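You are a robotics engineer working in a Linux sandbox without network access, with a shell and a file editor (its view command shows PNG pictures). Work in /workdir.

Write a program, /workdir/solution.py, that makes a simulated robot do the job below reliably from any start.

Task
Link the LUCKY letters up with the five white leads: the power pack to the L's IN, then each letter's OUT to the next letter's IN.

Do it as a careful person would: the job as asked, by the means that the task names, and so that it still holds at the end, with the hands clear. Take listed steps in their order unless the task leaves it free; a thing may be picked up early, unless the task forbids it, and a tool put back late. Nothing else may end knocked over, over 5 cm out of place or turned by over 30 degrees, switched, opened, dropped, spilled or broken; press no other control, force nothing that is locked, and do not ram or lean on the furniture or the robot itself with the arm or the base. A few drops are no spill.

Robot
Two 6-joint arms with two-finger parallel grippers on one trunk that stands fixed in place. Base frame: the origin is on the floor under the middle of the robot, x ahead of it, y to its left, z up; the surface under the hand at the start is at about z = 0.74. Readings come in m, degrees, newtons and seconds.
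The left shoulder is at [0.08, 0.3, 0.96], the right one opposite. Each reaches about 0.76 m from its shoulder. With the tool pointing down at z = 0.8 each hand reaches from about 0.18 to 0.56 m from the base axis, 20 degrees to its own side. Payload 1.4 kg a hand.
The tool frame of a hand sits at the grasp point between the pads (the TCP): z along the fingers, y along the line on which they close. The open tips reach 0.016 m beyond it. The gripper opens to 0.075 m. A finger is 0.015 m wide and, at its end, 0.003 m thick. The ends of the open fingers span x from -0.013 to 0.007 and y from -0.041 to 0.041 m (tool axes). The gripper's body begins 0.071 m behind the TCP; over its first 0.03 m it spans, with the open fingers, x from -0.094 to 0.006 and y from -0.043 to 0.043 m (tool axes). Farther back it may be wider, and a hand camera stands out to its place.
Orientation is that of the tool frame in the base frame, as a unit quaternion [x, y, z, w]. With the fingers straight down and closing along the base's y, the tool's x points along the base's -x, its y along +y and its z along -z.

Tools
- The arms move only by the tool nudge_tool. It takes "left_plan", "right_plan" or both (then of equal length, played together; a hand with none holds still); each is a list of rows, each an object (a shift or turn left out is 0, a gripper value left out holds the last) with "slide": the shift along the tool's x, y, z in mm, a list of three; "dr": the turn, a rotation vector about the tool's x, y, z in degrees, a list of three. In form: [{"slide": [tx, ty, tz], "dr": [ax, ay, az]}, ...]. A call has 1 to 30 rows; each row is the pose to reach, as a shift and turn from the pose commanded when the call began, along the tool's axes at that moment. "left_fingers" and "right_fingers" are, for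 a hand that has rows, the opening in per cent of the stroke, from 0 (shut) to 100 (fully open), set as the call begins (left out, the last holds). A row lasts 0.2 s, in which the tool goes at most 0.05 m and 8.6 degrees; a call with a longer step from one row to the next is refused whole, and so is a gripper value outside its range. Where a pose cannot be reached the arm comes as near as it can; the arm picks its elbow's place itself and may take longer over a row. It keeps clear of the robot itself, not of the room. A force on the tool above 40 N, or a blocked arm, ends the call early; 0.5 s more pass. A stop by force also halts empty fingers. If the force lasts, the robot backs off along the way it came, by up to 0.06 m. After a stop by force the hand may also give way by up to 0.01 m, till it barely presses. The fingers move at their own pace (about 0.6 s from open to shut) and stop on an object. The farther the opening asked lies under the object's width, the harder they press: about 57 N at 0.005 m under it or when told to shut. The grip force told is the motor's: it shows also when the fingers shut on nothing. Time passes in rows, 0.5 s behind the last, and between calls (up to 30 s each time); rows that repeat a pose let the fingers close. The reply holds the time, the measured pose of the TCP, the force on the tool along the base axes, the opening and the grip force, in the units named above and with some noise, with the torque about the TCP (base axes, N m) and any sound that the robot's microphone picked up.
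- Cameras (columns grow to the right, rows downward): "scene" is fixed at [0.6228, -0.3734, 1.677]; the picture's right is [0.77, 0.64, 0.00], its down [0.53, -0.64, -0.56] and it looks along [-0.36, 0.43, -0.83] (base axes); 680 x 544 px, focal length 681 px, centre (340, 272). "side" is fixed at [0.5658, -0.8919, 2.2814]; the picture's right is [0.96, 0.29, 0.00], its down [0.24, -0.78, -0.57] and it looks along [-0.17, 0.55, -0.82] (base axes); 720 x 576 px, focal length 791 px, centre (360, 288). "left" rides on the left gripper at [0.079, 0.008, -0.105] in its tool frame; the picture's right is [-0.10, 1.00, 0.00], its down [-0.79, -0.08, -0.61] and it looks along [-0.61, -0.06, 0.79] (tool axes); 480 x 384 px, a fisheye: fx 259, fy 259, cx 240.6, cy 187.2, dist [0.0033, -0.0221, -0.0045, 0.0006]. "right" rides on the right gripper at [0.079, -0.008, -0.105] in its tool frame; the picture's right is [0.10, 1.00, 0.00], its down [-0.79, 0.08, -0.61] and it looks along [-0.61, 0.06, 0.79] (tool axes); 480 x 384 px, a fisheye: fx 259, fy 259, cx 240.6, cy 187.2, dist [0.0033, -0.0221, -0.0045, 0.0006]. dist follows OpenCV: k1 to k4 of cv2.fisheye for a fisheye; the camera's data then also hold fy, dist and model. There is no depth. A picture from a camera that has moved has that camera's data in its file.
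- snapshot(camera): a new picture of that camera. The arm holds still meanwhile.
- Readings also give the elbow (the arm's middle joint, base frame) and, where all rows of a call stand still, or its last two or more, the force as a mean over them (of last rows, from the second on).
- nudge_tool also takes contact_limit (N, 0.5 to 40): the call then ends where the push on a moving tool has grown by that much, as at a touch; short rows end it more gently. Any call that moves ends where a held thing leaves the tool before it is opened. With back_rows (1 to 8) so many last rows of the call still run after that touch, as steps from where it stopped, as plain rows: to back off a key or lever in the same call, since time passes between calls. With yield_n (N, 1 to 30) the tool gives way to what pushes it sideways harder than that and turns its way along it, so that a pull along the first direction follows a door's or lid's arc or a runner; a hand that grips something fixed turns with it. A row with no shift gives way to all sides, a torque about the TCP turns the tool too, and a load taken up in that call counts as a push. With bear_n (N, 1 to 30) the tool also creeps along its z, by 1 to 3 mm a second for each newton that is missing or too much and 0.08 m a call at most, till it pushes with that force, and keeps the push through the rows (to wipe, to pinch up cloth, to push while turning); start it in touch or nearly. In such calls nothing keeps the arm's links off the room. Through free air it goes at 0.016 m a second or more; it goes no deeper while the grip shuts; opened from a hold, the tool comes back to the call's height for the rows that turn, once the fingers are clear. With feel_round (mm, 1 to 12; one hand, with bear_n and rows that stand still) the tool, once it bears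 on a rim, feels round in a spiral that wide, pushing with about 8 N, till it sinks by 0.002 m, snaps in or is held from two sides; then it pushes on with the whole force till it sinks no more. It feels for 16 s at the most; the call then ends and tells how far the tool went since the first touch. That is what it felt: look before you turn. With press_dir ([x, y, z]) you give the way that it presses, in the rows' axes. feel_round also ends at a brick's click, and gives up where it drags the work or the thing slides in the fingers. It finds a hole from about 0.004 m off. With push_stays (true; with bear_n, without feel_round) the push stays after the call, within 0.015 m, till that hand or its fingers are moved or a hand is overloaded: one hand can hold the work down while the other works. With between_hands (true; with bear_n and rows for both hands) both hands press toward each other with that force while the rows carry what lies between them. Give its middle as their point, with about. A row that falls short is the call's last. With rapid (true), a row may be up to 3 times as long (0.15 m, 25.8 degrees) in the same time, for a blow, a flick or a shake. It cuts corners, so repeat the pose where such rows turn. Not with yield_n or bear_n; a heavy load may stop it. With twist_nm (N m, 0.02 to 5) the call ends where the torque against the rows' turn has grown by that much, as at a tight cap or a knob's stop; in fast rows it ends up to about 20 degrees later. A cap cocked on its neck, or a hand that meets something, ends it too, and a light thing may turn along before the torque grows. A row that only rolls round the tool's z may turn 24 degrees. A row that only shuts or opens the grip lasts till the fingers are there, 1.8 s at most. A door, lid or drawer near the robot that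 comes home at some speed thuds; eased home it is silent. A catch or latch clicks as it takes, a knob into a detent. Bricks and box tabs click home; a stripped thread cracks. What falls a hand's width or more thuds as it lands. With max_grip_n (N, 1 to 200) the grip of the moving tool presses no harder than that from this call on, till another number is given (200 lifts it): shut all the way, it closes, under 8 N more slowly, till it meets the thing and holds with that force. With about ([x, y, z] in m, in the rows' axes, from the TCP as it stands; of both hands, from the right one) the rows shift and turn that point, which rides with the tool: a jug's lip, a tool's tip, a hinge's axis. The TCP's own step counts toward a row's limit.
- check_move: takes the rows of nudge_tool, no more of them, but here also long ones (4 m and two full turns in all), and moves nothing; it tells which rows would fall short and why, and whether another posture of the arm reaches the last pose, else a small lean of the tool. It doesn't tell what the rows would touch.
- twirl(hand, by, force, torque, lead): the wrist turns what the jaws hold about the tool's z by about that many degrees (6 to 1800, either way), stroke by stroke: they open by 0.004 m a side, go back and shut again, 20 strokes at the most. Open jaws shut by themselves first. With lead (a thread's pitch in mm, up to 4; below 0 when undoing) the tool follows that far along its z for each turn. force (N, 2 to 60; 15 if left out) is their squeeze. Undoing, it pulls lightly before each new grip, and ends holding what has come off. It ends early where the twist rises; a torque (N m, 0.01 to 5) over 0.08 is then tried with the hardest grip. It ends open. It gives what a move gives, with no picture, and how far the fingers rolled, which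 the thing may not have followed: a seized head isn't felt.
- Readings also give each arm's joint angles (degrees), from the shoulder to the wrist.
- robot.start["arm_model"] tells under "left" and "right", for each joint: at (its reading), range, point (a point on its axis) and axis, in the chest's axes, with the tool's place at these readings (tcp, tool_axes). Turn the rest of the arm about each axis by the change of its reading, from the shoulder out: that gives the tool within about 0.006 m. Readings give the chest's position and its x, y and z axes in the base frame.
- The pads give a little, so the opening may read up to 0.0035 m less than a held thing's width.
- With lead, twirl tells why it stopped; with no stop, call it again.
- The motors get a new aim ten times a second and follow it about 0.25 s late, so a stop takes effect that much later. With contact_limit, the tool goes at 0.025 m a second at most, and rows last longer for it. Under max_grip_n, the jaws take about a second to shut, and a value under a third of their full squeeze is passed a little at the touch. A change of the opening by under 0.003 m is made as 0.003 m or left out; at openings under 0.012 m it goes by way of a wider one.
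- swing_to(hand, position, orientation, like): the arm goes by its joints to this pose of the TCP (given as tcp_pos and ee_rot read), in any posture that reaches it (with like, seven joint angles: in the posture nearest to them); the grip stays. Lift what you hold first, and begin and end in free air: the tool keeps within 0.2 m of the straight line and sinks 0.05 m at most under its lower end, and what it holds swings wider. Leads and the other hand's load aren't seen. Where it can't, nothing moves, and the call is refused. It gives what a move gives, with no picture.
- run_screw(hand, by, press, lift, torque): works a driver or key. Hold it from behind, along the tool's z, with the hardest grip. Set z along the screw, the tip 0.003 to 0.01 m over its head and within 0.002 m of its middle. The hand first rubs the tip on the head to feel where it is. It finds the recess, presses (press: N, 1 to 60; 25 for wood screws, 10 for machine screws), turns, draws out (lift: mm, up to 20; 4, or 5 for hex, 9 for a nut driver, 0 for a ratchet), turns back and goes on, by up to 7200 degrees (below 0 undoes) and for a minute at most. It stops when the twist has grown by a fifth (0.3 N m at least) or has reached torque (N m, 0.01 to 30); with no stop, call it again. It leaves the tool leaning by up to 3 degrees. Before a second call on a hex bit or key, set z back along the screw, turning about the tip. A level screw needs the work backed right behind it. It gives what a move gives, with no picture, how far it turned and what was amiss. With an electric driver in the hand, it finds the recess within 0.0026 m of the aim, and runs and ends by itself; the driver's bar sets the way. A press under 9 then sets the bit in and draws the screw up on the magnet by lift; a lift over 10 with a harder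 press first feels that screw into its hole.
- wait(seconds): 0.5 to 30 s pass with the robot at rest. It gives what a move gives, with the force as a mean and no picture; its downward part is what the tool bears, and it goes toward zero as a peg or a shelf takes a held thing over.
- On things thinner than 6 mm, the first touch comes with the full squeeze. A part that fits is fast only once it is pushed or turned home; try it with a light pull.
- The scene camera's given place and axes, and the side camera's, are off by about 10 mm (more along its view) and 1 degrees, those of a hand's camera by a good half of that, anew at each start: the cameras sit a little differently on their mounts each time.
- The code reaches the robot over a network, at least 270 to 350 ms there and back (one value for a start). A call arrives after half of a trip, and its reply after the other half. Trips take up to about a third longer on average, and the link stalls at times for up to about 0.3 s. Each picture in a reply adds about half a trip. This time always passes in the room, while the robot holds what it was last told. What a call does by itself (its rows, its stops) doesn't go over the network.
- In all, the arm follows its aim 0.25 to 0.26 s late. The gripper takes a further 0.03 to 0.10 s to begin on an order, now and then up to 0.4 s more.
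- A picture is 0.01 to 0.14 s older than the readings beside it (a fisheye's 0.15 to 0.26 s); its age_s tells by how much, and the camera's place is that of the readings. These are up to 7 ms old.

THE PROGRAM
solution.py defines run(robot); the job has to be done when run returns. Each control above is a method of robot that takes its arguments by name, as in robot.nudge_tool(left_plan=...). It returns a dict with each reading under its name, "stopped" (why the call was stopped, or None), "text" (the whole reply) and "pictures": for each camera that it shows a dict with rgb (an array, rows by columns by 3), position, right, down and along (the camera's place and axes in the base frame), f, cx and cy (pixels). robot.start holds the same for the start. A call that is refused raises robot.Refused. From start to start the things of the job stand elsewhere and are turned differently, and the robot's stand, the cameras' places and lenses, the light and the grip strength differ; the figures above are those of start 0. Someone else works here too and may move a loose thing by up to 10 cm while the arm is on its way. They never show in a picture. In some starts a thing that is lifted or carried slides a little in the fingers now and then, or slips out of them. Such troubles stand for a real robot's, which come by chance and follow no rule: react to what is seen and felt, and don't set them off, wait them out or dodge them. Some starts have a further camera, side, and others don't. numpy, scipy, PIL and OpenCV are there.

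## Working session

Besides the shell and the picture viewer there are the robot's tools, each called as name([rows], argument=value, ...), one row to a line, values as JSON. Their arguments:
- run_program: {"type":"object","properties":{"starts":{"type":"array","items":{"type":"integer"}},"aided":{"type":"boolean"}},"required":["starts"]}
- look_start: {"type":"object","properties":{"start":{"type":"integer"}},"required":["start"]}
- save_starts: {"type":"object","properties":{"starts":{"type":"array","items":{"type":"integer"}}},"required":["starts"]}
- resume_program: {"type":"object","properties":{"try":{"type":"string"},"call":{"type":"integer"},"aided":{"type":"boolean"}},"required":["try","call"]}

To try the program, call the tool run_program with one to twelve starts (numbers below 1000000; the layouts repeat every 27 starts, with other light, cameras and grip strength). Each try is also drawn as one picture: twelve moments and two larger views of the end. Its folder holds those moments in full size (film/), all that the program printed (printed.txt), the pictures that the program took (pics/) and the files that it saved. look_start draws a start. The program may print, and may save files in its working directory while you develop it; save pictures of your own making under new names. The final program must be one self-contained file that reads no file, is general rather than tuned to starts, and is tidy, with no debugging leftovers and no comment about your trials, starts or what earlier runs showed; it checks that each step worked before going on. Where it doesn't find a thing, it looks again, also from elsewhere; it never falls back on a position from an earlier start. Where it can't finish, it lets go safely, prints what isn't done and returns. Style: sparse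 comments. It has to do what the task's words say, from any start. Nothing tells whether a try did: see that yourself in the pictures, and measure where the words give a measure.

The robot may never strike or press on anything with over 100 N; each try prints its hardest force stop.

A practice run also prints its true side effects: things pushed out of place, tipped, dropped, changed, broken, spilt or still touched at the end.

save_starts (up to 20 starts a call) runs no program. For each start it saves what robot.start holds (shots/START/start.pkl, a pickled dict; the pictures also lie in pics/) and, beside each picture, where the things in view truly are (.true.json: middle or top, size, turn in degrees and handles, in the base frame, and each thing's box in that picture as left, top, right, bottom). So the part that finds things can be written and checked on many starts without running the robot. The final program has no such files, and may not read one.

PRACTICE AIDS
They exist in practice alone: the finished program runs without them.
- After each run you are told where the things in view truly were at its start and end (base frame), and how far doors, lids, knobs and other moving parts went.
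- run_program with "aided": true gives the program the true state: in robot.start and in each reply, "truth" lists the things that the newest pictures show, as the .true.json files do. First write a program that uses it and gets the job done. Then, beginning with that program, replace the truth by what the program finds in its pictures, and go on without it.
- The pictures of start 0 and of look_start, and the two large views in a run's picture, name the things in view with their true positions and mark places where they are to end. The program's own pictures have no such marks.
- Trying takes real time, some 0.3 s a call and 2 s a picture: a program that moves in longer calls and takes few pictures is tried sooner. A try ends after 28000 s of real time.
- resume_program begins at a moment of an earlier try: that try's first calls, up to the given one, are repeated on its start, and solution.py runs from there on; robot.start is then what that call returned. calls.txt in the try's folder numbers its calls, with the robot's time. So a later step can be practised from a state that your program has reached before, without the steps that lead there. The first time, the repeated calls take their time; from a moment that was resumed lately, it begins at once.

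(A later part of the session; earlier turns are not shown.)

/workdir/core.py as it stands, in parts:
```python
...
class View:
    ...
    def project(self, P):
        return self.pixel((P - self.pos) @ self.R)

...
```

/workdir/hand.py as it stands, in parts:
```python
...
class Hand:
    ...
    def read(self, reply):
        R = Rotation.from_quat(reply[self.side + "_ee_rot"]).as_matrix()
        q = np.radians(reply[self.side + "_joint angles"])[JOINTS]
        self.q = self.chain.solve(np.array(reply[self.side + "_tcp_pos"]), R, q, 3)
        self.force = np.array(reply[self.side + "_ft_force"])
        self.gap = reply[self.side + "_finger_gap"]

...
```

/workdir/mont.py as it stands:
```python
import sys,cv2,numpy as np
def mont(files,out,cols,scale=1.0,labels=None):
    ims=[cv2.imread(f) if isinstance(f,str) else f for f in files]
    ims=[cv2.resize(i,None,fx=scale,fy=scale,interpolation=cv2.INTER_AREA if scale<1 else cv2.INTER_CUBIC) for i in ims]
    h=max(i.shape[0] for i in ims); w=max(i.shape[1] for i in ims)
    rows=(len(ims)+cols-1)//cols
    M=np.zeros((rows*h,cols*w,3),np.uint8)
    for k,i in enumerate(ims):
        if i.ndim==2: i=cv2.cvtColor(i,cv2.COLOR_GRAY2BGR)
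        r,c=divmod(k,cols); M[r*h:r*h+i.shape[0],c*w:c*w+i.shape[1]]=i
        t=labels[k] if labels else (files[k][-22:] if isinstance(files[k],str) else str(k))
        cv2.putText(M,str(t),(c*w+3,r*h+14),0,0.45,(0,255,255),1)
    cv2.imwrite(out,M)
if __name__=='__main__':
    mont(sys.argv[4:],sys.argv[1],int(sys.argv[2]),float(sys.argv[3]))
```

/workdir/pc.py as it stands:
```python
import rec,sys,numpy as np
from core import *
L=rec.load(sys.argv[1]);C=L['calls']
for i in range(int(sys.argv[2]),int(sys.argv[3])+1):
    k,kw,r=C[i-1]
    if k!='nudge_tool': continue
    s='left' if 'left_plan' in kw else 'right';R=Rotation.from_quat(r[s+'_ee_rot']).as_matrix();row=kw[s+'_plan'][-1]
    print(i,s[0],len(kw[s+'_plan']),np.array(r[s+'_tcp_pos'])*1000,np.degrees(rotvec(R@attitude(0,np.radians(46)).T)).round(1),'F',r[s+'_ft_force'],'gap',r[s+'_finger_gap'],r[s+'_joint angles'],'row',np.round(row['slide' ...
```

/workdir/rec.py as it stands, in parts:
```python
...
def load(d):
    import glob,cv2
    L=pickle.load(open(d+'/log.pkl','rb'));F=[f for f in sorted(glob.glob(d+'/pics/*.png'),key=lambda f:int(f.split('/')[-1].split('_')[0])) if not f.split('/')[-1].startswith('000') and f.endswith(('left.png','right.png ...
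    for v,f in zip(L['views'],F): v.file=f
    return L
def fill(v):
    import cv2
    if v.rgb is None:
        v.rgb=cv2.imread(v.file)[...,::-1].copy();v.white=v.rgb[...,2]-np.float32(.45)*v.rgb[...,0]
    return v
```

```bash
cd /workdir && cat > summ.py <<'EOF'
"""dev: short summary of runs"""
import sys,re,glob,numpy as np
for d in sorted(sum((glob.glob('runs/%s*'%a) for a in sys.argv[1:]),[])):
    t=open(d+'/out.txt').read();L=t.split('\n')
    c=lambda k:sum(k in l for l in L)
    outs={}
    for m in re.finditer(r'socket (\d) out (\S+) q (\S+)',t): outs[int(m[1])]=float(m[2])
    print(d[5:],[l for l in L if 'END' in l][-1:] ,*['%s=%d'%(k.strip(),c(k)) for k in('MAP','  over','run up','FAILED','LOST','DETOUR','NO WAY','STOP','SHORT','   gap','ROW') if c(k)],'out',[outs.get(k) for k in range(10)])
    for l in L:
        m=re.search(r'LINK (\d) (.*)',l)
        if m and '(%d, %d)'%(2*int(m[1]),2*int(m[1])+1) not in m[2]: print('   ',l)
    p=open(d+'/printed.txt').read().strip()
    if p: print('    PRINTED',p[-300:])
EOF
python3 summ.py 014; sed -n 4,75p runs/014_start1/out.txt | cut -c1-150
```

```text
014_start0 ['[465] END [0, 1, 2, 3, 4, 5, 6, 7, 8, 9] 860 s'] MAP=15 over=26 run up=18 out [0.1, 0.5, -0.4, -0.3, -0.5, 0.8, -0.1, -0.4, -0.5, -0.8]
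014_start1 ['[450] END [0, 1, 2, 3, 4, 5, 6, 7, 8, 9] 816 s'] MAP=15 over=25 run up=12 out [-0.9, -0.7, -0.7, -0.6, -0.4, -0.6, -0.5, -0.6, -0.1, -0.4]
014_start2 ['[473] END [0, 1, 2, 3, 4, 5, 6, 7, 8, 9] 865 s'] MAP=15 over=31 run up=22 STOP=1 out [-0.8, -1.0, -0.6, -0.1, -0.6, -0.7, -0.6, -1.0, -0.8, -1.1]
014_start5 ['[454] END [0, 1, 2, 3, 4, 5, 6, 7, 8, 9] 836 s'] MAP=15 over=27 run up=16 out [-0.4, -0.8, -0.3, -0.6, -0.2, -0.6, -0.4, -0.5, -0.3, -0.7]
[38] MAP 0 (383,185,5)>1 (379,233,5)>0 (392,78,-20)>3 (377,33,-19)>2 (451,-24,0)
[38] direct 1 [382.76 185.44 746.1 ] yaw 5 left turn 0 strain 0.63
[41]   over [-3.11 -0.26 50.33] refit [-0.7   0.42  0.42] 0.96875 8
[43]   over [-2.32  1.12 12.37] refit [-0.1  -0.02  0.09] 0.88748217 8
[45]   over [-1.31  0.84 14.14] refit [-0.11 -0.17 -0.02] 0.8963105 8
[46]   down [-1.87  1.12  1.21] [-2.5  1.2 10.8]
[47]   down [-1.94  1.48  0.83] [-4.8  2.  13.4]
[48]   shut [-0.41  1.53  1.43] [-9.   -0.   22.13] 0.0112
[49]    held [-9.4   0.27 21.74] [-43.85  -0.15] q 0.83 gap 11.2 marks 8
[53]    held [-9.22  0.14 21.91] [-44.13  -0.19] q 1.00 gap 11.2 marks 9
[53]   run up
[55]    held [-9.31  0.27 21.82] [-44.31  -0.12] q 1.00 gap 11.2 marks 8
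[55]   tip [-6.29 -0.61 -0.87] [-5.3  0.3  3.2]
[55]   tip [-6.29 -0.61 -0.87] [-5.3  0.3  3.2]
[57]    held [-9.07 -0.11 22.06] [-44.    -0.37] q 1.00 gap 11.2 marks 7
[57]   tip [-2.79 -0.86  0.43] [-7.   1.2  3.4]
[59]    held [-9.18  0.44 21.95] [-44.66  -0.29] q 1.00 gap 11.2 marks 7
[59]   tip [-0.27  0.16 -0.01] [-6.5  0.2  2.6]
[61]    held [-9.39  0.18 21.74] [-44.32  -0.32] q 1.00 gap 11.2 marks 7
[61]   tip [-0.33  0.17 -0.11] [-8.5  0.3  4. ]
[61]   tip [-0.33  0.17 -0.11] [-8.5  0.3  4. ]
[61]   press 2
[63]    held [-9.2  -0.09 21.92] [-44.39  -0.25] q 1.00 gap 11.2 marks 7
[63]   tip [-0.25  0.04 -0.03] [-8.   1.1  4.1]
[63]   press 6
[65]    held [-9.34  0.04 21.78] [-44.44  -0.28] q 1.00 gap 11.2 marks 8
[65]   tip [0.6  0.18 0.06] [-10.9   2.1   2.3]
[65]   press 11
[66]   tip [3.21 0.31 1.27] [-14.    1.9   0.4]
[66]   press 16
[67]   tip [5.92 0.83 2.76] [-21.5   2.9   0.6]
[67]   press 20
[68]   tip [7.88 1.22 3.33] [-26.7   2.    2.5]
[68]   press 23
[69]   tip [12.48  1.36  4.3 ] [-28.4   2.5   0.5]
[69]   press 25
[70]   tip [13.24  1.87  4.54] [-36.    4.9   3.8]
[78]   socket 1 out -0.5 q 1.00 [-0.17  0.  ] dy 0.05
[78] MAP 1 S1(513,172,0)>1 (390,267,69)>0 (390,82,-16)>3 (380,31,-20)>2 (452,-23,9)
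[78] direct 0 [389.54 266.93 746.11] yaw 69 left turn 0 strain 0.68
[81]   over [-2.58 -0.99 50.59] refit [-0.15  0.51  0.44] 1.0 2
[83]   over [-1.24 -2.57 13.97] refit [ 0.3  -0.57 -0.17] 0.9375 2
[85]   over [-1.06  0.56 15.15] refit [-0.05 -0.06 -0.13] 1.0 2
[86]   down [-0.44  0.42  0.8 ] [-1.3 -0.7  5.8]
[87]   shut [-1.21  1.12  1.65] [-8.47  0.   21.55] 0.0112
[88]    held [-8.73 -0.35 21.3 ] [-43.19  -0.13] q 1.00 gap 11.2 marks 2
[92]    held [-8.64  0.19 21.36] [-44.85  -0.29] q 1.00 gap 11.2 marks 6
[92]   run up
[94]    held [-8.8   0.16 21.19] [-44.66  -0.07] q 0.97 gap 11.2 marks 5
[94]   tip [-5.99 -1.01 -0.24] [-5.2 -0.7  3.6]
[94]   tip [-5.99 -1.01 -0.24] [-5.2 -0.7  3.6]
[96]    held [-8.65  0.21 21.33] [-44.6   -0.14] q 1.00 gap 11.2 marks 5
[96]   tip [-3.4  -0.28 -0.48] [-5.9 -0.2  2.2]
[98]    held [-8.52  0.16 21.45] [-44.49  -0.23] q 1.00 gap 11.2 marks 5
[98]   tip [ 0.16  0.25 -0.03] [-6.8  0.2  4.2]
[100]    held [-8.7   0.49 21.26] [-44.62  -0.14] q 1.00 gap 11.2 marks 5
[100]   tip [ 0.63  0.25 -0.03] [-8.  -1.6  4.9]
[102]    held [-8.83  0.05 21.12] [-44.56  -0.39] q 1.00 gap 11.2 marks 5
[102]   tip [ 1.06  0.19 -0.06] [-9.6 -0.5  6.8]
[102]   tip [ 1.06  0.19 -0.06] [-9.6 -0.5  6.8]
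[102]   press 2
[104]    held [-8.62 -0.09 21.32] [-44.55  -0.4 ] q 1.00 gap 11.2 marks 5
[104]   tip [1.08 0.26 0.02] [-7.  -0.5  3.8]
[104]   press 6
[106]    held [-8.59  0.1  21.34] [-44.43  -0.11] q 1.00 gap 11.2 marks 5
[106]   tip [1.14 0.43 0.21] [-9.1  0.8  2. ]
[106]   press 11
[107]   tip [3.08 0.45 1.51] [-13.2   0.3   1.3]
[107]   press 16
[108]   tip [5.62 0.71 2.75] [-20.6   1.7   0.1]
[108]   press 20
[109]   tip [7.51 0.78 3.6 ] [-23.2   1.3   0.9]
```

```bash
cd /workdir && grep -B8 -A3 STOP runs/014_start2/out.txt | cut -c1-170; grep -h -A1 "press 2[56]" runs/014*/out.txt | grep tip | sed 's/.*\] \[//; s/\]//' | awk '{print int(sqrt($1*$1+$2*$2+$3*$3))}' | sort -n | uniq -c | tr '\n' ';'; grep -h "  down" runs/014*/out.txt | sed 's/.*\] \[//; s/\]//' | awk '{print int(sqrt($1*$1+$2*$2+$3*$3))}' | sort -n | uniq -c | tr '\n' ';'
```

```text
[111]   tip [ 7.54 -0.27  1.13] [-17.3   0.2   0.8]
[111]   press 20
[112]   tip [ 9.16 -0.14  2.07] [-22.5   0.8  -1.8]
[112]   press 23
[113]   tip [11.26 -0.32  2.23] [-26.1  -0.3   0.3]
[113]   press 25
[114]   tip [15.47 -0.32  2.56] [-26.1   0.6  -1.1]
[114]   press 26.5
[115] STOP stopped in row 2 (left hand): the arm was blocked; the commanded pose is now the measured one
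[123]   socket 0 out -0.8 q 1.00 [-0.06  0.01] dy -0.03
[123]   socket 1 out -0.9 q 1.00 [-0.35 -0.3 ] dy 0.05
[123] MAP 2 S0(481,205,0)>1 S1(481,122,0)>0 (383,47,28)>4 (388,-55,-13) (361,90,28)>2
      1 26;      1 32;      2 33;      1 34;     11 35;      7 36;      2 37;      1 2;      4 3;      2 4;      9 5;      9 6;      2 7;      1 8;      3 9;      4 10;      3 11;      1 13;      2 14;
```

run_program(starts=[3,7,8,9,17,26])

```text
start 3: the program ran to its end; ended at 772 s after 487 calls; force stops 0; side effects: none; picture: runs/015_start3/film.png
truly, at the start (base frame, m): link lead middle [0.368, 0.245, 0.743]; barrel plug middle [0.438, 0.295, 0.746], turned -71.0 degrees; barrel plug middle [0.454, 0.249, 0.746], turned -71.0 degrees; link lead middle [0.329, 0.16, 0.743]; barrel plug middle [0.411, 0.134, 0.746], turned -123.0 degrees; barrel plug middle [0.385, 0.094, 0.746], turned -123.0 degrees; link lead middle [0.38, 0.061, 0.743]; barrel plug middle [0.466, 0.084, 0.746], turned -98.0 degrees; barrel plug middle [0.459, 0.036, 0.746], turned -98.0 degrees; link lead middle [0.377, -0.09, 0.743]; barrel plug middle [0.463, -0.081, 0.746], turned -100.0 degrees; barrel plug middle [0.454, -0.128, 0.746], turned -100.0 degrees; link lead middle [0.259, -0.266, 0.743]; barrel plug middle [0.329, -0.215, 0.746], turned -70.0 degrees; barrel plug middle [0.345, -0.26, 0.746], turned -70.0 degrees; peg board middle [0.425, -0.575, 0.856], turned 0.0 degrees
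truly, at the end (base frame, m): link lead middle [0.431, 0.213, 0.754]; barrel plug middle [0.511, 0.255, 0.766], turned -90.0 degrees; barrel plug middle [0.511, 0.172, 0.766], turned -90.0 degrees; link lead middle [0.415, 0.163, 0.753]; barrel plug middle [0.511, 0.118, 0.766], turned -90.0 degrees; barrel plug middle [0.392, 0.094, 0.746], turned -155.0 degrees; link lead middle [0.435, -0.055, 0.756]; barrel plug middle [0.511, -0.007, 0.766], turned -90.0 degrees; barrel plug middle [0.511, -0.078, 0.766], turned -91.0 degrees; link lead middle [0.43, -0.168, 0.753]; barrel plug middle [0.511, -0.132, 0.765], turned -90.0 degrees; barrel plug middle [0.511, -0.203, 0.766], turned -90.0 degrees; link lead middle [0.43, -0.293, 0.755]; barrel plug middle [0.511, -0.257, 0.766], turned -90.0 degrees; barrel plug middle [0.511, -0.328, 0.766], turned -90.0 degrees; peg board middle [0.425, -0.575, 0.856], turned 0.0 degrees
Not done: L to U.

start 7: the program ran to its end; ended at 905 s after 553 calls; force stops 0; side effects: none; picture: runs/015_start7/film.png
truly, at the start (base frame, m): link lead middle [0.365, 0.11, 0.743]; barrel plug middle [0.425, 0.172, 0.746], turned -59.0 degrees; barrel plug middle [0.449, 0.131, 0.746], turned -59.0 degrees; link lead middle [0.323, 0.026, 0.743]; barrel plug middle [0.407, 0.043, 0.746], turned -94.0 degrees; barrel plug middle [0.404, -0.005, 0.746], turned -94.0 degrees; link lead middle [0.266, -0.077, 0.743]; barrel plug middle [0.334, -0.025, 0.746], turned -68.0 degrees; barrel plug middle [0.352, -0.069, 0.746], turned -68.0 degrees; link lead middle [0.267, -0.162, 0.743]; barrel plug middle [0.349, -0.186, 0.746], turned -122.0 degrees; barrel plug middle [0.324, -0.226, 0.746], turned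 -122.0 degrees; link lead middle [0.303, -0.259, 0.743]; barrel plug middle [0.388, -0.238, 0.746], turned -100.0 degrees; barrel plug middle [0.38, -0.285, 0.746], turned -100.0 degrees; peg board middle [0.375, -0.625, 0.856], turned 0.0 degrees
truly, at the end (base frame, m): link lead middle [0.381, 0.163, 0.754]; barrel plug middle [0.461, 0.205, 0.766], turned -90.0 degrees; barrel plug middle [0.461, 0.122, 0.766], turned -90.0 degrees; link lead middle [0.38, 0.032, 0.754]; barrel plug middle [0.461, 0.068, 0.766], turned -90.0 degrees; barrel plug middle [0.461, -0.003, 0.766], turned -89.0 degrees; link lead middle [0.38, -0.093, 0.754]; barrel plug middle [0.461, -0.057, 0.766], turned -90.0 degrees; barrel plug middle [0.461, -0.128, 0.766], turned -90.0 degrees; link lead middle [0.413, -0.26, 0.763]; barrel plug middle [0.461, -0.182, 0.766], turned -89.0 degrees; barrel plug middle [0.461, -0.253, 0.766], turned -89.0 degrees; link lead middle [0.381, -0.352, 0.753]; barrel plug middle [0.461, -0.307, 0.766], turned -90.0 degrees; barrel plug middle [0.461, -0.378, 0.766], turned -90.0 degrees; peg board middle [0.375, -0.625, 0.856], turned 0.0 degrees

start 8: the program ran to its end; ended at 871 s after 540 calls; force stops 0; side effects: none; picture: runs/015_start8/film.png
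truly, at the start (base frame, m): link lead middle [0.259, 0.298, 0.743]; barrel plug middle [0.34, 0.328, 0.746], turned -86.0 degrees; barrel plug middle [0.343, 0.28, 0.746], turned -86.0 degrees; link lead middle [0.318, 0.206, 0.743]; barrel plug middle [0.397, 0.24, 0.746], turned -83.0 degrees; barrel plug middle [0.403, 0.193, 0.746], turned -83.0 degrees; link lead middle [0.315, 0.055, 0.743]; barrel plug middle [0.4, 0.071, 0.746], turned -95.0 degrees; barrel plug middle [0.395, 0.023, 0.746], turned -95.0 degrees; link lead middle [0.417, -0.067, 0.743]; barrel plug middle [0.501, -0.045, 0.746], turned -92.0 degrees; barrel plug middle [0.499, -0.093, 0.746], turned -92.0 degrees; link lead middle [0.385, -0.168, 0.743]; barrel plug middle [0.462, -0.129, 0.746], turned -79.0 degrees; barrel plug middle [0.471, -0.177, 0.746], turned -79.0 degrees; peg board middle [0.425, -0.475, 0.856], turned 0.0 degrees
truly, at the end (base frame, m): link lead middle [0.431, 0.313, 0.754]; barrel plug middle [0.511, 0.355, 0.766], turned -90.0 degrees; barrel plug middle [0.511, 0.272, 0.766], turned -90.0 degrees; link lead middle [0.43, 0.182, 0.755]; barrel plug middle [0.511, 0.218, 0.766], turned -90.0 degrees; barrel plug middle [0.511, 0.147, 0.766], turned -90.0 degrees; link lead middle [0.43, 0.058, 0.756]; barrel plug middle [0.511, 0.093, 0.767], turned -90.0 degrees; barrel plug middle [0.511, 0.022, 0.766], turned -90.0 degrees; link lead middle [0.43, -0.068, 0.754]; barrel plug middle [0.511, -0.032, 0.766], turned -90.0 degrees; barrel plug middle [0.511, -0.103, 0.766], turned -90.0 degrees; link lead middle [0.43, -0.192, 0.754]; barrel plug middle [0.511, -0.157, 0.766], turned -90.0 degrees; barrel plug middle [0.511, -0.228, 0.766], turned -90.0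 degrees; peg board middle [0.425, -0.475, 0.856], turned 0.0 degrees

start 9: the program ran to its end; ended at 740 s after 482 calls; force stops 0; side effects: none; picture: runs/015_start9/film.png
truly, at the start (base frame, m): link lead middle [0.406, 0.161, 0.743]; barrel plug middle [0.474, 0.214, 0.746], turned -68.0 degrees; barrel plug middle [0.492, 0.17, 0.746], turned -68.0 degrees; link lead middle [0.311, 0.069, 0.743]; barrel plug middle [0.396, 0.085, 0.746], turned -95.0 degrees; barrel plug middle [0.391, 0.037, 0.746], turned -95.0 degrees; link lead middle [0.281, -0.063, 0.743]; barrel plug middle [0.364, -0.043, 0.746], turned -93.0 degrees; barrel plug middle [0.362, -0.091, 0.746], turned -93.0 degrees; link lead middle [0.408, -0.079, 0.743]; barrel plug middle [0.478, -0.043, 0.746], turned -121.0 degrees; barrel plug middle [0.453, -0.084, 0.746], turned -121.0 degrees; link lead middle [0.362, -0.349, 0.743]; barrel plug middle [0.418, -0.283, 0.746], turned -56.0 degrees; barrel plug middle [0.444, -0.323, 0.746], turned -56.0 degrees; peg board middle [0.425, -0.575, 0.856], turned 0.0 degrees
truly, at the end (base frame, m): link lead middle [0.431, 0.213, 0.754]; barrel plug middle [0.511, 0.255, 0.766], turned -90.0 degrees; barrel plug middle [0.511, 0.172, 0.766], turned -90.0 degrees; link lead middle [0.43, 0.083, 0.757]; barrel plug middle [0.511, 0.118, 0.766], turned -90.0 degrees; barrel plug middle [0.511, 0.047, 0.767], turned -90.0 degrees; link lead middle [0.43, -0.168, 0.755]; barrel plug middle [0.511, -0.132, 0.766], turned -90.0 degrees; barrel plug middle [0.511, -0.203, 0.766], turned -90.0 degrees; link lead middle [0.461, -0.082, 0.755]; barrel plug middle [0.511, -0.007, 0.766], turned -90.0 degrees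; barrel plug middle [0.511, -0.078, 0.766], turned -90.0 degrees; link lead middle [0.43, -0.292, 0.754]; barrel plug middle [0.511, -0.257, 0.766], turned -90.0 degrees; barrel plug middle [0.511, -0.328, 0.766], turned -90.0 degrees; peg board middle [0.425, -0.575, 0.856], turned 0.0 degrees

start 17: the program ran to its end; ended at 778 s after 475 calls; force stops 0; side effects: none; picture: runs/015_start17/film.png
truly, at the start (base frame, m): link lead middle [0.266, 0.138, 0.743]; barrel plug middle [0.336, 0.188, 0.746], turned -70.0 degrees; barrel plug middle [0.352, 0.143, 0.746], turned -70.0 degrees; link lead middle [0.269, -0.026, 0.743]; barrel plug middle [0.343, 0.019, 0.746], turned -75.0 degrees; barrel plug middle [0.356, -0.029, 0.746], turned -77.0 degrees; link lead middle [0.381, -0.047, 0.743]; barrel plug middle [0.467, -0.041, 0.746], turned -102.0 degrees; barrel plug middle [0.457, -0.088, 0.746], turned -102.0 degrees; link lead middle [0.313, -0.197, 0.743]; barrel plug middle [0.395, -0.173, 0.746], turned -90.0 degrees; barrel plug middle [0.395, -0.221, 0.746], turned -90.0 degrees; link lead middle [0.347, -0.3, 0.743]; barrel plug middle [0.431, -0.281, 0.746], turned -93.0 degrees; barrel plug middle [0.428, -0.329, 0.746], turned -93.0 degrees; peg board middle [0.425, -0.575, 0.856], turned 0.0 degrees
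truly, at the end (base frame, m): link lead middle [0.43, 0.214, 0.755]; barrel plug middle [0.511, 0.255, 0.766], turned -90.0 degrees; barrel plug middle [0.511, 0.172, 0.766], turned -90.0 degrees; link lead middle [0.43, 0.083, 0.754]; barrel plug middle [0.511, 0.118, 0.766], turned -90.0 degrees; barrel plug middle [0.511, 0.047, 0.766], turned -89.0 degrees; link lead middle [0.43, -0.044, 0.754]; barrel plug middle [0.511, -0.007, 0.766], turned -89.0 degrees; barrel plug middle [0.511, -0.078, 0.766], turned -90.0 degrees; link lead middle [0.43, -0.168, 0.754]; barrel plug middle [0.511, -0.132, 0.766], turned -89.0 degrees; barrel plug middle [0.511, -0.203, 0.766], turned -89.0 degrees; link lead middle [0.43, -0.294, 0.754]; barrel plug middle [0.511, -0.257, 0.766], turned -89.0 degrees; barrel plug middle [0.511, -0.328, 0.766], turned -90.0 degrees; peg board middle [0.425, -0.575, 0.856], turned 0.0 degrees

start 26: the program ran to its end; ended at 816 s after 522 calls; force stops 0; side effects: none; picture: runs/015_start26/film.png
truly, at the start (base frame, m): link lead middle [0.273, 0.22, 0.746]; barrel plug middle [0.346, 0.245, 0.746], turned 115.0 degrees; barrel plug middle [0.355, 0.204, 0.746], turned 73.0 degrees; link lead middle [0.344, 0.123, 0.743]; barrel plug middle [0.429, 0.11, 0.746], turned -115.0 degrees; barrel plug middle [0.409, 0.067, 0.746], turned -115.0 degrees; link lead middle [0.377, -0.085, 0.743]; barrel plug middle [0.448, -0.035, 0.746], turned -71.0 degrees; barrel plug middle [0.464, -0.08, 0.746], turned -71.0 degrees; link lead middle [0.295, -0.152, 0.743]; barrel plug middle [0.36, -0.095, 0.746], turned -64.0 degrees; barrel plug middle [0.38, -0.138, 0.746], turned -64.0 degrees; link lead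 middle [0.419, -0.338, 0.743]; barrel plug middle [0.481, -0.279, 0.746], turned -62.0 degrees; barrel plug middle [0.504, -0.322, 0.746], turned -62.0 degrees; peg board middle [0.425, -0.575, 0.856], turned 0.0 degrees
truly, at the end (base frame, m): link lead middle [0.438, 0.212, 0.761]; barrel plug middle [0.511, 0.255, 0.766], turned 91.0 degrees; barrel plug middle [0.511, 0.172, 0.766], turned 90.0 degrees; link lead middle [0.43, 0.083, 0.754]; barrel plug middle [0.511, 0.118, 0.766], turned -90.0 degrees; barrel plug middle [0.511, 0.047, 0.766], turned -90.0 degrees; link lead middle [0.43, -0.043, 0.754]; barrel plug middle [0.511, -0.007, 0.766], turned -90.0 degrees; barrel plug middle [0.511, -0.078, 0.766], turned -90.0 degrees; link lead middle [0.43, -0.172, 0.754]; barrel plug middle [0.511, -0.132, 0.766], turned -90.0 degrees; barrel plug middle [0.511, -0.203, 0.766], turned -90.0 degrees; link lead middle [0.43, -0.292, 0.753]; barrel plug middle [0.511, -0.257, 0.766], turned -90.0 degrees; barrel plug middle [0.511, -0.328, 0.765], turned -89.0 degrees; peg board middle [0.425, -0.575, 0.856], turned 0.0 degrees
```

```bash
cd /workdir; python3 summ.py 015; grep -h "MAP\|direct\|FAILED\|LOST\|DETOUR\|NO WAY\|STOP\|SHORT\|shut" runs/015_start3/out.txt | cut -c1-230 | sed -n 7,24p
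```

```text
015_start17 ['[475] END [0, 1, 2, 3, 4, 5, 6, 7, 8, 9] 878 s'] MAP=15 over=33 run up=22 STOP=1 out [-0.7, -0.8, -0.4, -0.5, -0.3, -0.4, -0.3, -0.4, -0.1, -0.4]
015_start26 ['[522] END [0, 1, 2, 3, 4, 5, 6, 7, 8, 9] 916 s'] MAP=18 over=34 run up=23 FAILED=1 LOST=1 STOP=1 out [-0.5, -1.0, -0.9, -0.5, -0.5, -0.7, -0.2, -0.5, -0.3, -0.2]
015_start3 ['[487] END [0, 1, 2, 4, 5, 6, 7, 8, 9] 892 s'] MAP=17 over=30 run up=19 out [-0.7, -0.9, -0.7, None, -0.3, -0.3, 0.0, -0.5, -1.0, -0.4]
    PRINTED Not done: L to U.
015_start7 ['[553] END [0, 1, 2, 3, 4, 5, 6, 7, 8, 9] 1072 s'] MAP=20 over=38 run up=20 FAILED=3 LOST=1 STOP=1 SHORT=1 out [-0.3, -0.8, 0.1, -0.1, -0.1, -0.2, -0.3, 0.1, -0.0, -0.6]
015_start8 ['[540] END [0, 1, 2, 3, 4, 5, 6, 7, 8, 9] 964 s'] MAP=17 over=37 run up=21 FAILED=1 out [-0.5, -0.4, -1.0, -0.7, -0.7, -0.4, -0.4, -0.4, -0.5, -0.6]
015_start9 ['[482] END [0, 1, 2, 3, 4, 5, 6, 7, 8, 9] 830 s'] MAP=16 over=35 run up=13 STOP=1 out [-0.3, -0.8, -0.8, -1.1, -0.5, -0.6, -0.6, -0.6, -0.4, -0.6]
[120] MAP 2 S0(522,256,0)>1 S1(522,173,0)>0 (393,87,-33)>3 (422,127,-30)>2 (479,80,-10)
[124] MAP 3 S1(522,173,0) (464,-131,-10)>3 (393,88,-33)>5 (477,-85,-10)>1 (469,35,-9)>6 (419,128,-34)>2 (475,83,-7)>4
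[124] direct 2 [419.32 128.05 746.09] yaw -34 left turn 0 strain 0.56
[133]   shut [-2.86 -1.83  1.82] [-9.82  0.   22.97] 0.0106
[162] MAP 4 S1(522,173,0)>3 S2(522,119,0) (464,-133,-16)>4 (394,86,-44)>0 (476,-85,-10)>2 (469,36,-8)>6 (475,83,-8)>5
[170] MAP 5 S0(522,256,0)>5 S1(522,173,0)>2 S2(522,119,0)>1 (468,-132,-10)>6 (339,-213,18) (394,85,-44)>0 (472,-83,-11)>3 (479,83,-10)>8 (469,36,-8)>7
[183] MAP 6 S0(522,255,0)>5 S1(522,173,0)>2 S2(522,119,0)>1 (338,-211,19)>7 (464,-130,-11)>8 (394,85,-44)>0 (473,34,-10) (355,-257,16)>3 (472,-83,-11)>4
[187] MAP 7 (339,-212,17)>5 (464,-130,-10)>6 (469,36,-8)>3 (476,83,-8)>2 (394,87,-44) (355,-258,15)>0 (473,-83,-10)>1
[187] direct 5 [468.86  36.05 746.1 ] yaw -8 right turn 0 strain 1.26
[194]   shut [-0.86 -2.82  1.9 ] [-9.04  0.   22.43] 0.0109
[225] MAP 8 S5(521,-77,0)>5 (339,-212,17)>3 (464,-130,-11) (356,-258,18)>1 (395,84,-64) (463,77,47)>0
[225] direct 4 [463.41  76.51 746.09] yaw 47 left turn 0 strain 1.16
[235]   shut [-2.67  1.42  1.45] [-9.7   0.   22.35] 0.0115
[269] MAP 9 S4(521,-6,0)>1 S5(521,-77,0)>0 (338,-211,20)>4 (464,-130,-11) (355,-258,15)>2 (395,84,-64)
[273] MAP 10 S5(522,-77,0) (355,-255,20)>2 (338,-209,21)>1 (464,-130,-10)>4 (473,-82,-9)>3
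[273] direct 7 [ 464.13 -129.55  746.1 ] yaw -10 right turn 0 strain 0.50
[282]   shut [-0.25  1.22  0.54] [-10.07   0.    21.53] 0.0112
[316] MAP 11 S5(521,-77,0) S7(521,-202,0)>4 (338,-209,19)>3 (355,-254,20)>2 (472,-79,38)>1
```

```bash
cd /workdir && python3 mont.py v/a.png 2 1 runs/015_start3/map0{3,4,5}.png && ls runs/015_start3/pics | grep -n "^1[56]" | tr '\n' ' '
```

```text
103:150_left.json 104:150_left.png 105:153_left.json 106:153_left.png 107:156_left.json 108:156_left.png 109:158_left.json 110:158_left.png 111:161_left.json 112:161_left.png 113:166_left.json 114:166_left.png 115:168_left.json 116:168_left.png 
```

View /workdir/v/a.png

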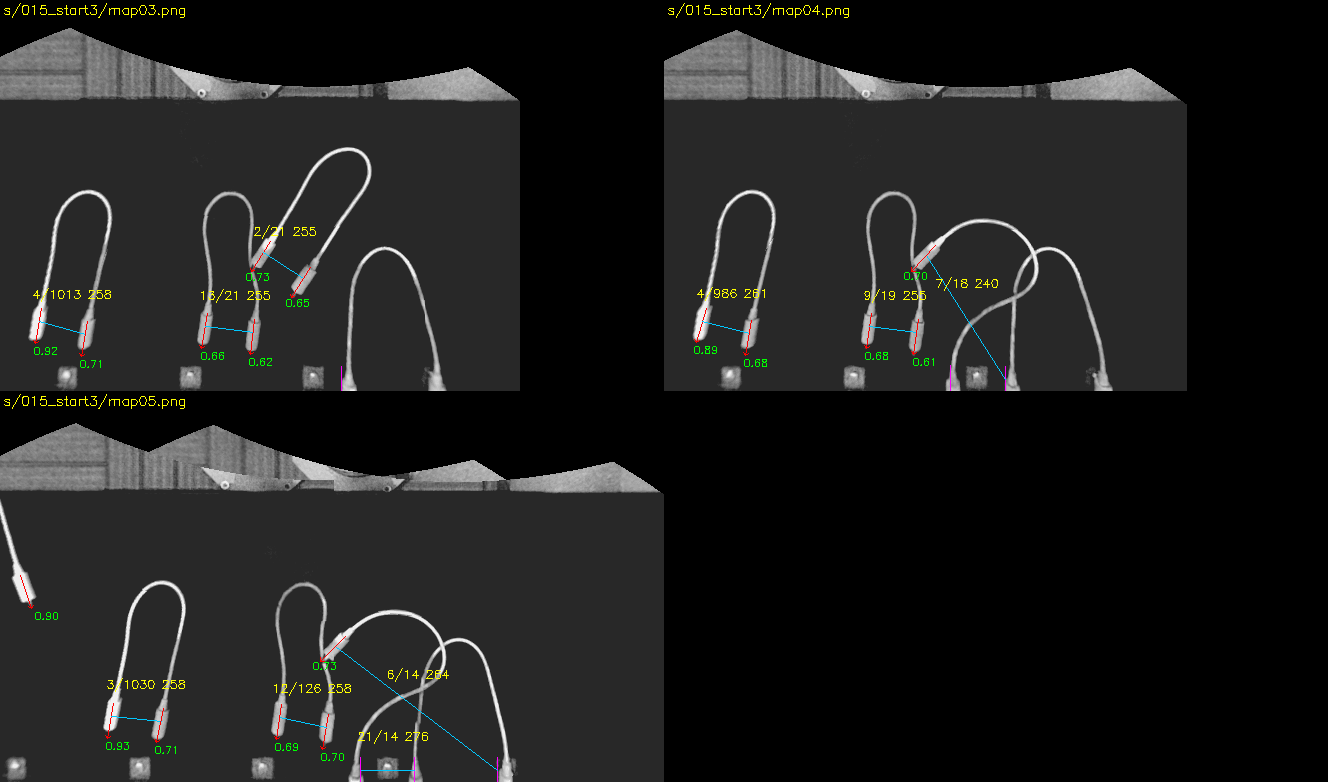

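```bash
cd /workdir && for s in 7 8 26; do echo == $s; grep -B5 "FAILED\|LOST" runs/015_start$s/out.txt | cut -c1-170; done | head -90
```

```text
== 7
[440]   shut [9.56 0.87 2.06] [-3.25  0.   17.23] 0.0116
[441]    held [-4.52 -0.24 16.09] [-40.73  -0.01] q 0.29 gap 11.6 marks 2
[441]    held [-0.91  0.01 19.04] [-32.03  -0.17] q 0.65 gap 11.6 marks 2
[445]    held [-0.64  0.1  19.2 ] [-30.97  -0.02] q 0.66 gap 11.6 marks 5
[445]   run up
[445] FAILED 8
[454]   socket 7 out -0.1 q 0.91 [ 0.93 -0.07] dy -0.10
[454]   socket 9 out -0.3 q 1.00 [0.09 0.18] dy 0.03
[454] MAP 15 S7(472,-253,0) S9(472,-379,0)>2 (448,-256,26)>1
[454] direct 8 [ 448.42 -256.34  746.1 ] yaw 26 right turn 0 strain 0.61
[457]   over [-4.02 -5.73 51.82] refit [5.86 3.65 3.39] 0.47090894 7
[459]   LOST 0.9 (array([-0.07, -5.75,  0.64]), np.float32(0.16916987))
--
[480]   run up
[482]    held [-9.73 -0.1  20.31] [-42.99  -0.08] q 0.26 gap 9.9 marks 4
[482]    held [-13.46  -0.2   16.53] [-55.81  -0.55] q 0.59 gap 9.9 marks 4
[482]   tip [-0.52 -3.78 13.77] [-4.7 -1.2  4.2]
[482]   run up
[482] FAILED 8
--
[505]    held [-7.44  0.85 21.32] [-49.21   0.33] q 0.67 gap 10.9 marks 3
[505]   run up
[507]    held [-7.91  0.07 20.63] [-55.66   0.19] q 0.73 gap 10.9 marks 4
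[507]   tip [-1.34 -4.21  5.12] [-4.8 -0.4  2.8]
[507]   run up
[507] FAILED 8
== 8
[254]   press 6
[256]    held [-7.71  0.61 20.33] [-43.33   1.08] q 0.38 gap 11.3 marks 6
[256]    held [-3.82 -0.67 23.75] [-33.11  -0.31] q 0.73 gap 11.3 marks 6
[256]   tip [ 2.32 -0.89 -7.69] [-9.8  3.8  2.3]
[257]   run up
[257] FAILED 5
== 26
[292]   socket 5 out -0.5 q 1.00 [0.27 0.19] dy -0.09
[292] MAP 9 S5(520,-81,0) (393,-140,-9)>3 (489,-277,23)>4 (413,-47,12)>1 (511,-319,24)>2
[292] direct 7 [ 392.9  -140.49  746.11] yaw -9 right turn 0 strain 0.56
[295]   over [-2.97 -3.3  50.89] refit [ 0.26 -0.21  0.4 ] 0.96875 8
[297]   over [-3.3   0.   11.57] refit [0.06 0.05 0.19] 0.6756034 6
[299]   LOST 0.7 (array([ 0.06, -0.11,  0.06]), np.float32(0.4375))
--
[384]   run up
[386]    held [-5.89 -1.03 15.74] [-51.26   3.7 ] q 0.43 gap 11.2 marks 6
[386]    held [-5.91 -1.1  15.36] [-59.74   5.57] q 0.56 gap 11.2 marks 6
[386]   tip [-14.55   0.2    5.9 ] [-11.3  -3.4   6.3]
[386]   run up
[386] FAILED 6
```

```bash
cd /workdir && cat > hv.py <<'EOF'
"""dev: crop views at given calls, with the fitted outline: hv.py run:call ..."""
import rec,sys,numpy as np,cv2,glob
from core import *
from mont import mont
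def crop(v,z=4,box=(170,95,310,215)):
    rec.fill(v);x0,y0,x1,y1=box;im=np.clip(v.rgb[y0:y1,x0:x1,::-1]*1.15,0,255).astype(np.uint8)
    im=cv2.resize(im,None,fx=z,fy=z,interpolation=cv2.INTER_CUBIC)
    if hasattr(v,'last'):
        P,n,e,w=v.last
        for uv,nn,ee,ww in zip(v.project(P),n,e,w):
            c=((uv-[x0,y0]+.5)*z).round().astype(int);cv2.circle(im,tuple(c.tolist()),1,(0,255,0) if ww>.5 and abs(ee)<.9 else (0,0,255),-1)
    return im
if __name__=='__main__':
    ims=[];C={};lab=[]
    for a in sys.argv[1:]:
        if ':' in a: r,s,a=a.split(':');d='runs/%s_start%s'%(r,s);V={v.call:v for v in rec.load(d)['views']}
        ims.append(crop(V[int(a)],3,(180,100,310,220)));lab.append(s+':'+a)
    mont(ims,'v/a.png',3,1,lab)
EOF
python3 hv.py 015:7:441 445 457 482 507 015:8:256 015:26:299 384 386; sed -n '/^\[43[0-9]\]/p' runs/015_start7/out.txt | cut -c1-200;  sed -n '/^\[3[78][0-9]\]/p' runs/015_start26/out.txt | cut -c1-200
```

```text
[430]   socket 7 out -0.0 q 1.00 [0.64 0.35] dy -0.10
[430]   socket 9 out -0.6 q 1.00 [ 0.73 -0.02] dy 0.03
[430] MAP 14 S7(472,-253,0) S9(472,-378,0)>2 (401,-236,48)>1
[430] direct 8 [ 401.22 -235.61  746.1 ] yaw 48 right turn 0 strain 0.63
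[433]   over [ 0.5  -2.49 53.47] refit [0.06 0.28 0.06] 0.8125 3
[435]   over [ 3.25 -1.39 15.14] refit [0.01 1.28 1.06] 0.6 2
[437]   over [ 0.51  0.83 15.42] refit [-0.12 -0.62 -0.1 ] 0.65625 3
[438]   down [5.08 0.28 2.47] [-0.6  0.   5.4]
[439]   down [6.27 1.16 0.12] [-0.4  1.1  6.2]
[372]    held [-5.59 -1.47 16.14] [-48.44   2.29] q 0.61 gap 11.5 marks 6
[372]   run up
[374]    held [-5.35 -1.47 16.4 ] [-48.53   2.62] q 0.61 gap 11.2 marks 6
[374]   tip [-16.58   0.53  -6.68] [-8.  -2.7  3.1]
[374]   run up
[376]    held [-5.43 -1.34 16.3 ] [-50.34   3.  ] q 0.66 gap 11.2 marks 6
[376]   tip [-16.08  -1.09   2.51] [-10.   -2.4   4.4]
[376]   run up
[378]    held [-5.41 -1.32 16.32] [-50.     3.27] q 0.57 gap 11.2 marks 7
[378]   tip [-16.63  -1.24  -3.12] [-8.6 -1.3  2.9]
[378]   run up
[380]    held [-5.43 -1.53 16.29] [-50.18   3.66] q 0.63 gap 11.2 marks 6
[380]   tip [-16.59  -1.73   0.19] [-9.2 -1.4  3.2]
[380]   run up
[382]    held [-5.93 -1.15 15.67] [-53.17   3.52] q 0.48 gap 11.2 marks 6
[382]    held [-5.95 -1.25 15.46] [-57.66   4.33] q 0.54 gap 11.2 marks 6
[382]   tip [-14.94  -0.29   3.45] [-10.6  -2.3   4.4]
[382]   run up
[384]    held [-5.92 -1.48 15.67] [-53.65   3.66] q 0.50 gap 11.2 marks 6
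[384]    held [-5.94 -1.48 15.45] [-58.42   4.26] q 0.54 gap 11.2 marks 6
[384]   tip [-14.59  -0.5    3.51] [-10.9  -2.3   5.2]
[384]   run up
[386]    held [-5.89 -1.03 15.74] [-51.26   3.7 ] q 0.43 gap 11.2 marks 6
[386]    held [-5.91 -1.1  15.36] [-59.74   5.57] q 0.56 gap 11.2 marks 6
[386]   tip [-14.55   0.2    5.9 ] [-11.3  -3.4   6.3]
[386]   run up
[386] FAILED 6
```

View /workdir/v/a.png

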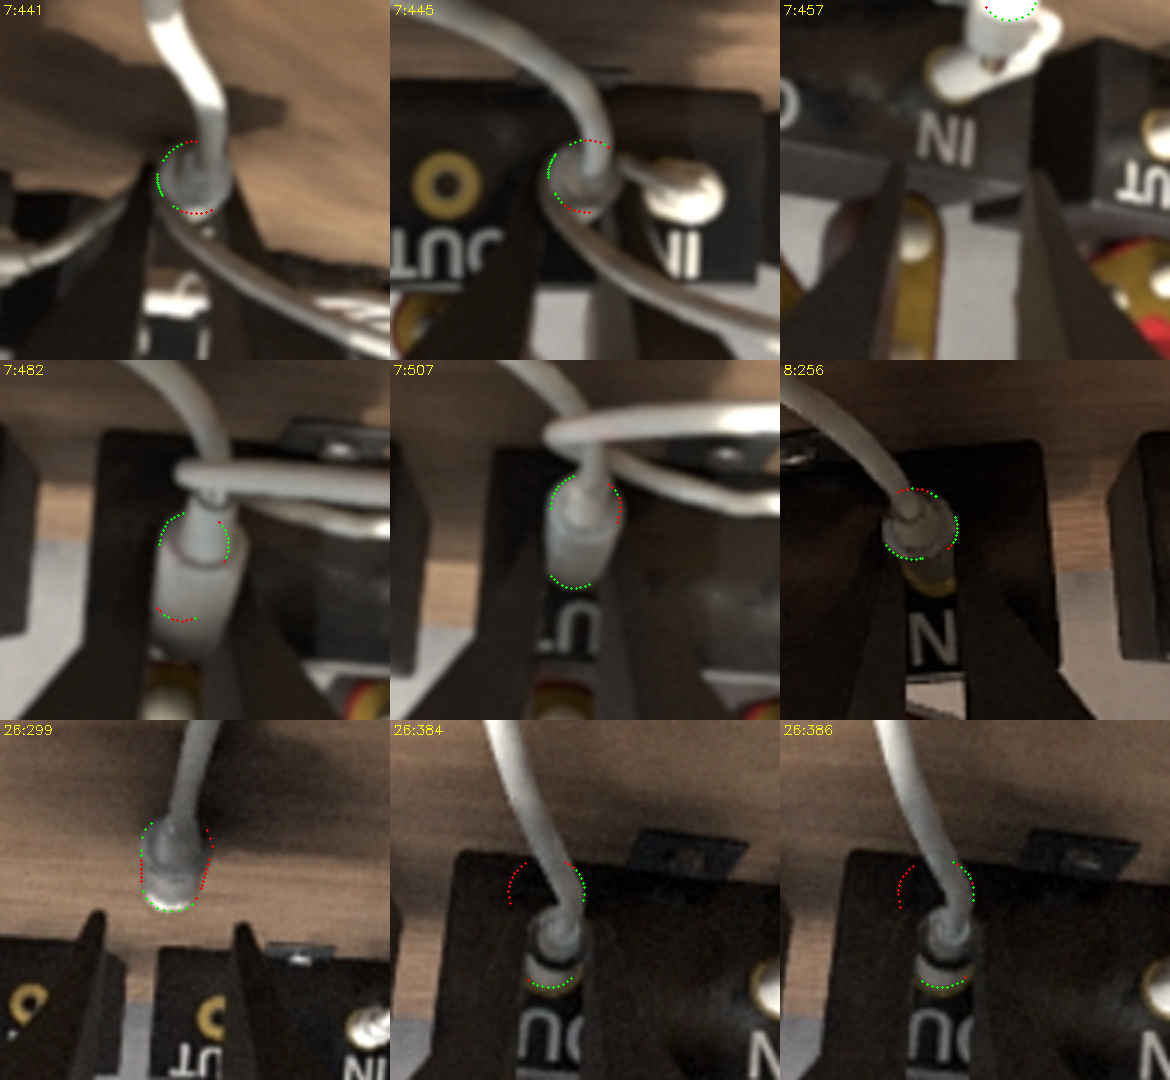

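```bash
cd /workdir && sed -n '/^\[35[0-9]\]/p;/^\[36[0-9]\]/p' runs/015_start26/out.txt | cut -c1-200; sed -n '/^\[24[0-9]\]/p;/^\[25[0-6]\]/p' runs/015_start8/out.txt | grep held| cut -c1-200; grep -h "held" runs/01[45]*/out.txt | sed 's/.* q \([0-9.]*\).*/\1/' | awk '{print int($1*10)}' | sort -n | uniq -c | tr '\n' ';'
```

```text
[352]   socket 3 out -0.5 q 1.00 [ 0.73 -0.14] dy -0.15
[352]   socket 4 out -0.5 q 1.00 [0.38 0.1 ] dy -0.10
[352]   socket 5 out -0.6 q 1.00 [ 0.24 -0.03] dy -0.03
[352]   socket 7 out -0.4 q 1.00 [0.03 0.08] dy -0.04
[352] MAP 12 S3(520,45,0) S4(520,-10,0)>2 S5(520,-81,0)>1 S7(520,-206,0)>6 (511,-319,23)>5 (489,-276,25)>4 (414,-48,13)>3
[352] direct 6 [413.62 -48.37 746.09] yaw 13 right turn 0 strain 0.51
[355]   over [-4.05 -3.62 51.15] refit [ 0.25 -0.15  0.14] 0.90625 6
[357]   over [-2.45  1.43 13.94] refit [ 0.19 -0.42 -0.08] 0.6175108 5
[359]   over [-1.71 -2.18 13.1 ] refit [0.02 0.47 0.23] 0.7982087 5
[361]   over [ 2.31 -0.77 15.84] refit [ 0.07  0.04 -0.26] 0.84375 5
[363]   over [ 0.46 -0.57 14.53] refit [ 0.17 -0.08 -0.17] 0.78125 5
[364]   down [ 1.6  -0.46  2.83] [-0.7 -1.9  6.3]
[365]   down [3.54 0.98 2.01] [-1.4 -2.6  7.2]
[366]   down [4.86 1.99 0.74] [-2.5 -2.2  8.3]
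[367]   shut [5.77 2.32 1.49] [-4.11  0.   17.61] 0.0115
[368]    held [-5.59 -1.95 16.27] [-43.14  -0.18] q 0.45 gap 11.5 marks 6
[368]    held [-5.61 -2.25 16.25] [-41.7    2.18] q 0.59 gap 11.5 marks 6
[240]    held [-7.71  0.36 20.38] [-43.02   0.7 ] q 0.57 gap 11.3 marks 8
[242]    held [-8.03  0.58 20.06] [-45.19   0.73] q 0.71 gap 11.1 marks 8
[244]    held [-8.    0.59 20.08] [-44.89   0.77] q 0.75 gap 11.3 marks 8
[246]    held [-8.07  0.62 20.01] [-45.45   0.8 ] q 0.64 gap 11.3 marks 8
[248]    held [-8.32  0.43 19.74] [-46.09   0.98] q 0.73 gap 11.1 marks 8
[250]    held [-8.4   1.03 19.64] [-46.01   1.2 ] q 0.70 gap 11.3 marks 8
[252]    held [-8.32  0.55 19.72] [-46.12   1.32] q 0.70 gap 11.3 marks 8
[254]    held [-7.75  0.78 20.29] [-43.75   1.15] q 0.71 gap 11.3 marks 8
[256]    held [-7.71  0.61 20.33] [-43.33   1.08] q 0.38 gap 11.3 marks 6
[256]    held [-3.82 -0.67 23.75] [-33.11  -0.31] q 0.73 gap 11.3 marks 6
      2 0;      1 1;      2 2;      3 3;      7 4;     23 5;     30 6;     94 7;    166 8;    384 9;    244 10;
```

```bash
cd /workdir && python3 hv.py 015:26:355 363 368 372 015:8:240 254; python3 pc.py runs/015_start26 362 371 | cut -c1-200
```

```text
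362 r 14 [394.  -44.9 775.1] [ 3.2 -1.8 11.9] F [1.0, -0.1, 3.5] gap 0.023 [43.2, 30.1, 0.0, 132.9, -27.6, 110.9, 23.9] row [ 1.  1. -1.] [ 0. -0. -0.]
364 r 8 [395.2 -44.7 763.4] [ 3.1 -2.4 11.7] F [-0.7, -1.9, 6.3] gap 0.023 [43.3, 33.0, 0.0, 133.1, -31.1, 111.3, 23.8] row [12. -1. 10.] [ 0.  0. -0.]
365 r 3 [397.1 -43.3 762.7] [ 3.5 -3.1 11.7] F [-1.4, -2.6, 7.2] gap 0.023 [43.3, 33.5, 0.0, 133.1, -32.3, 111.5, 23.8] row [ 3. -0.  3.] [-0. -0.  0.]
366 r 3 [398.4 -42.3 761.5] [ 3.8 -3.6 11.7] F [-2.5, -2.2, 8.3] gap 0.0232 [43.3, 34.0, 0.0, 133.1, -33.3, 111.6, 23.8] row [ 3. -0.  2.] [ 0.  0. -0.]
367 r 2 [399.3 -42.  762.3] [ 3.9 -3.7 11.6] F [-0.7, -0.8, -0.9] gap 0.0115 [43.3, 34.1, 0.0, 133.1, -33.7, 111.6, 23.8] row [-19.   5.  -3.] [-1. -2.  2.]
369 r 6 [398.1 -43.  799.3] [ 3.4 -3.2 11.7] F [0.1, -0.9, -3.9] gap 0.0115 [43.3, 25.9, 0.0, 132.3, -24.0, 111.6, 23.8] row [-40.   6. -27.] [-0. -1.  0.]
370 r 10 [ 474.8 -127.8  800.1] [ 2.6 -4.3 -1.5] F [-6.0, -2.1, 2.0] gap 0.0115 [28.1, 29.2, 0.0, 127.0, -23.2, 110.6, 21.7] row [ -27. -104.   46.] [11.  1.  7.]
371 r 4 [ 481.1 -126.2  779.9] [ 2.5 -4.5 -1.3] F [-5.3, -1.6, 3.9] gap 0.0115 [27.9, 34.0, 0.0, 125.9, -27.1, 110.5, 21.3] row [ 6.  2. 19.] [-1. -2.  1.]
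```

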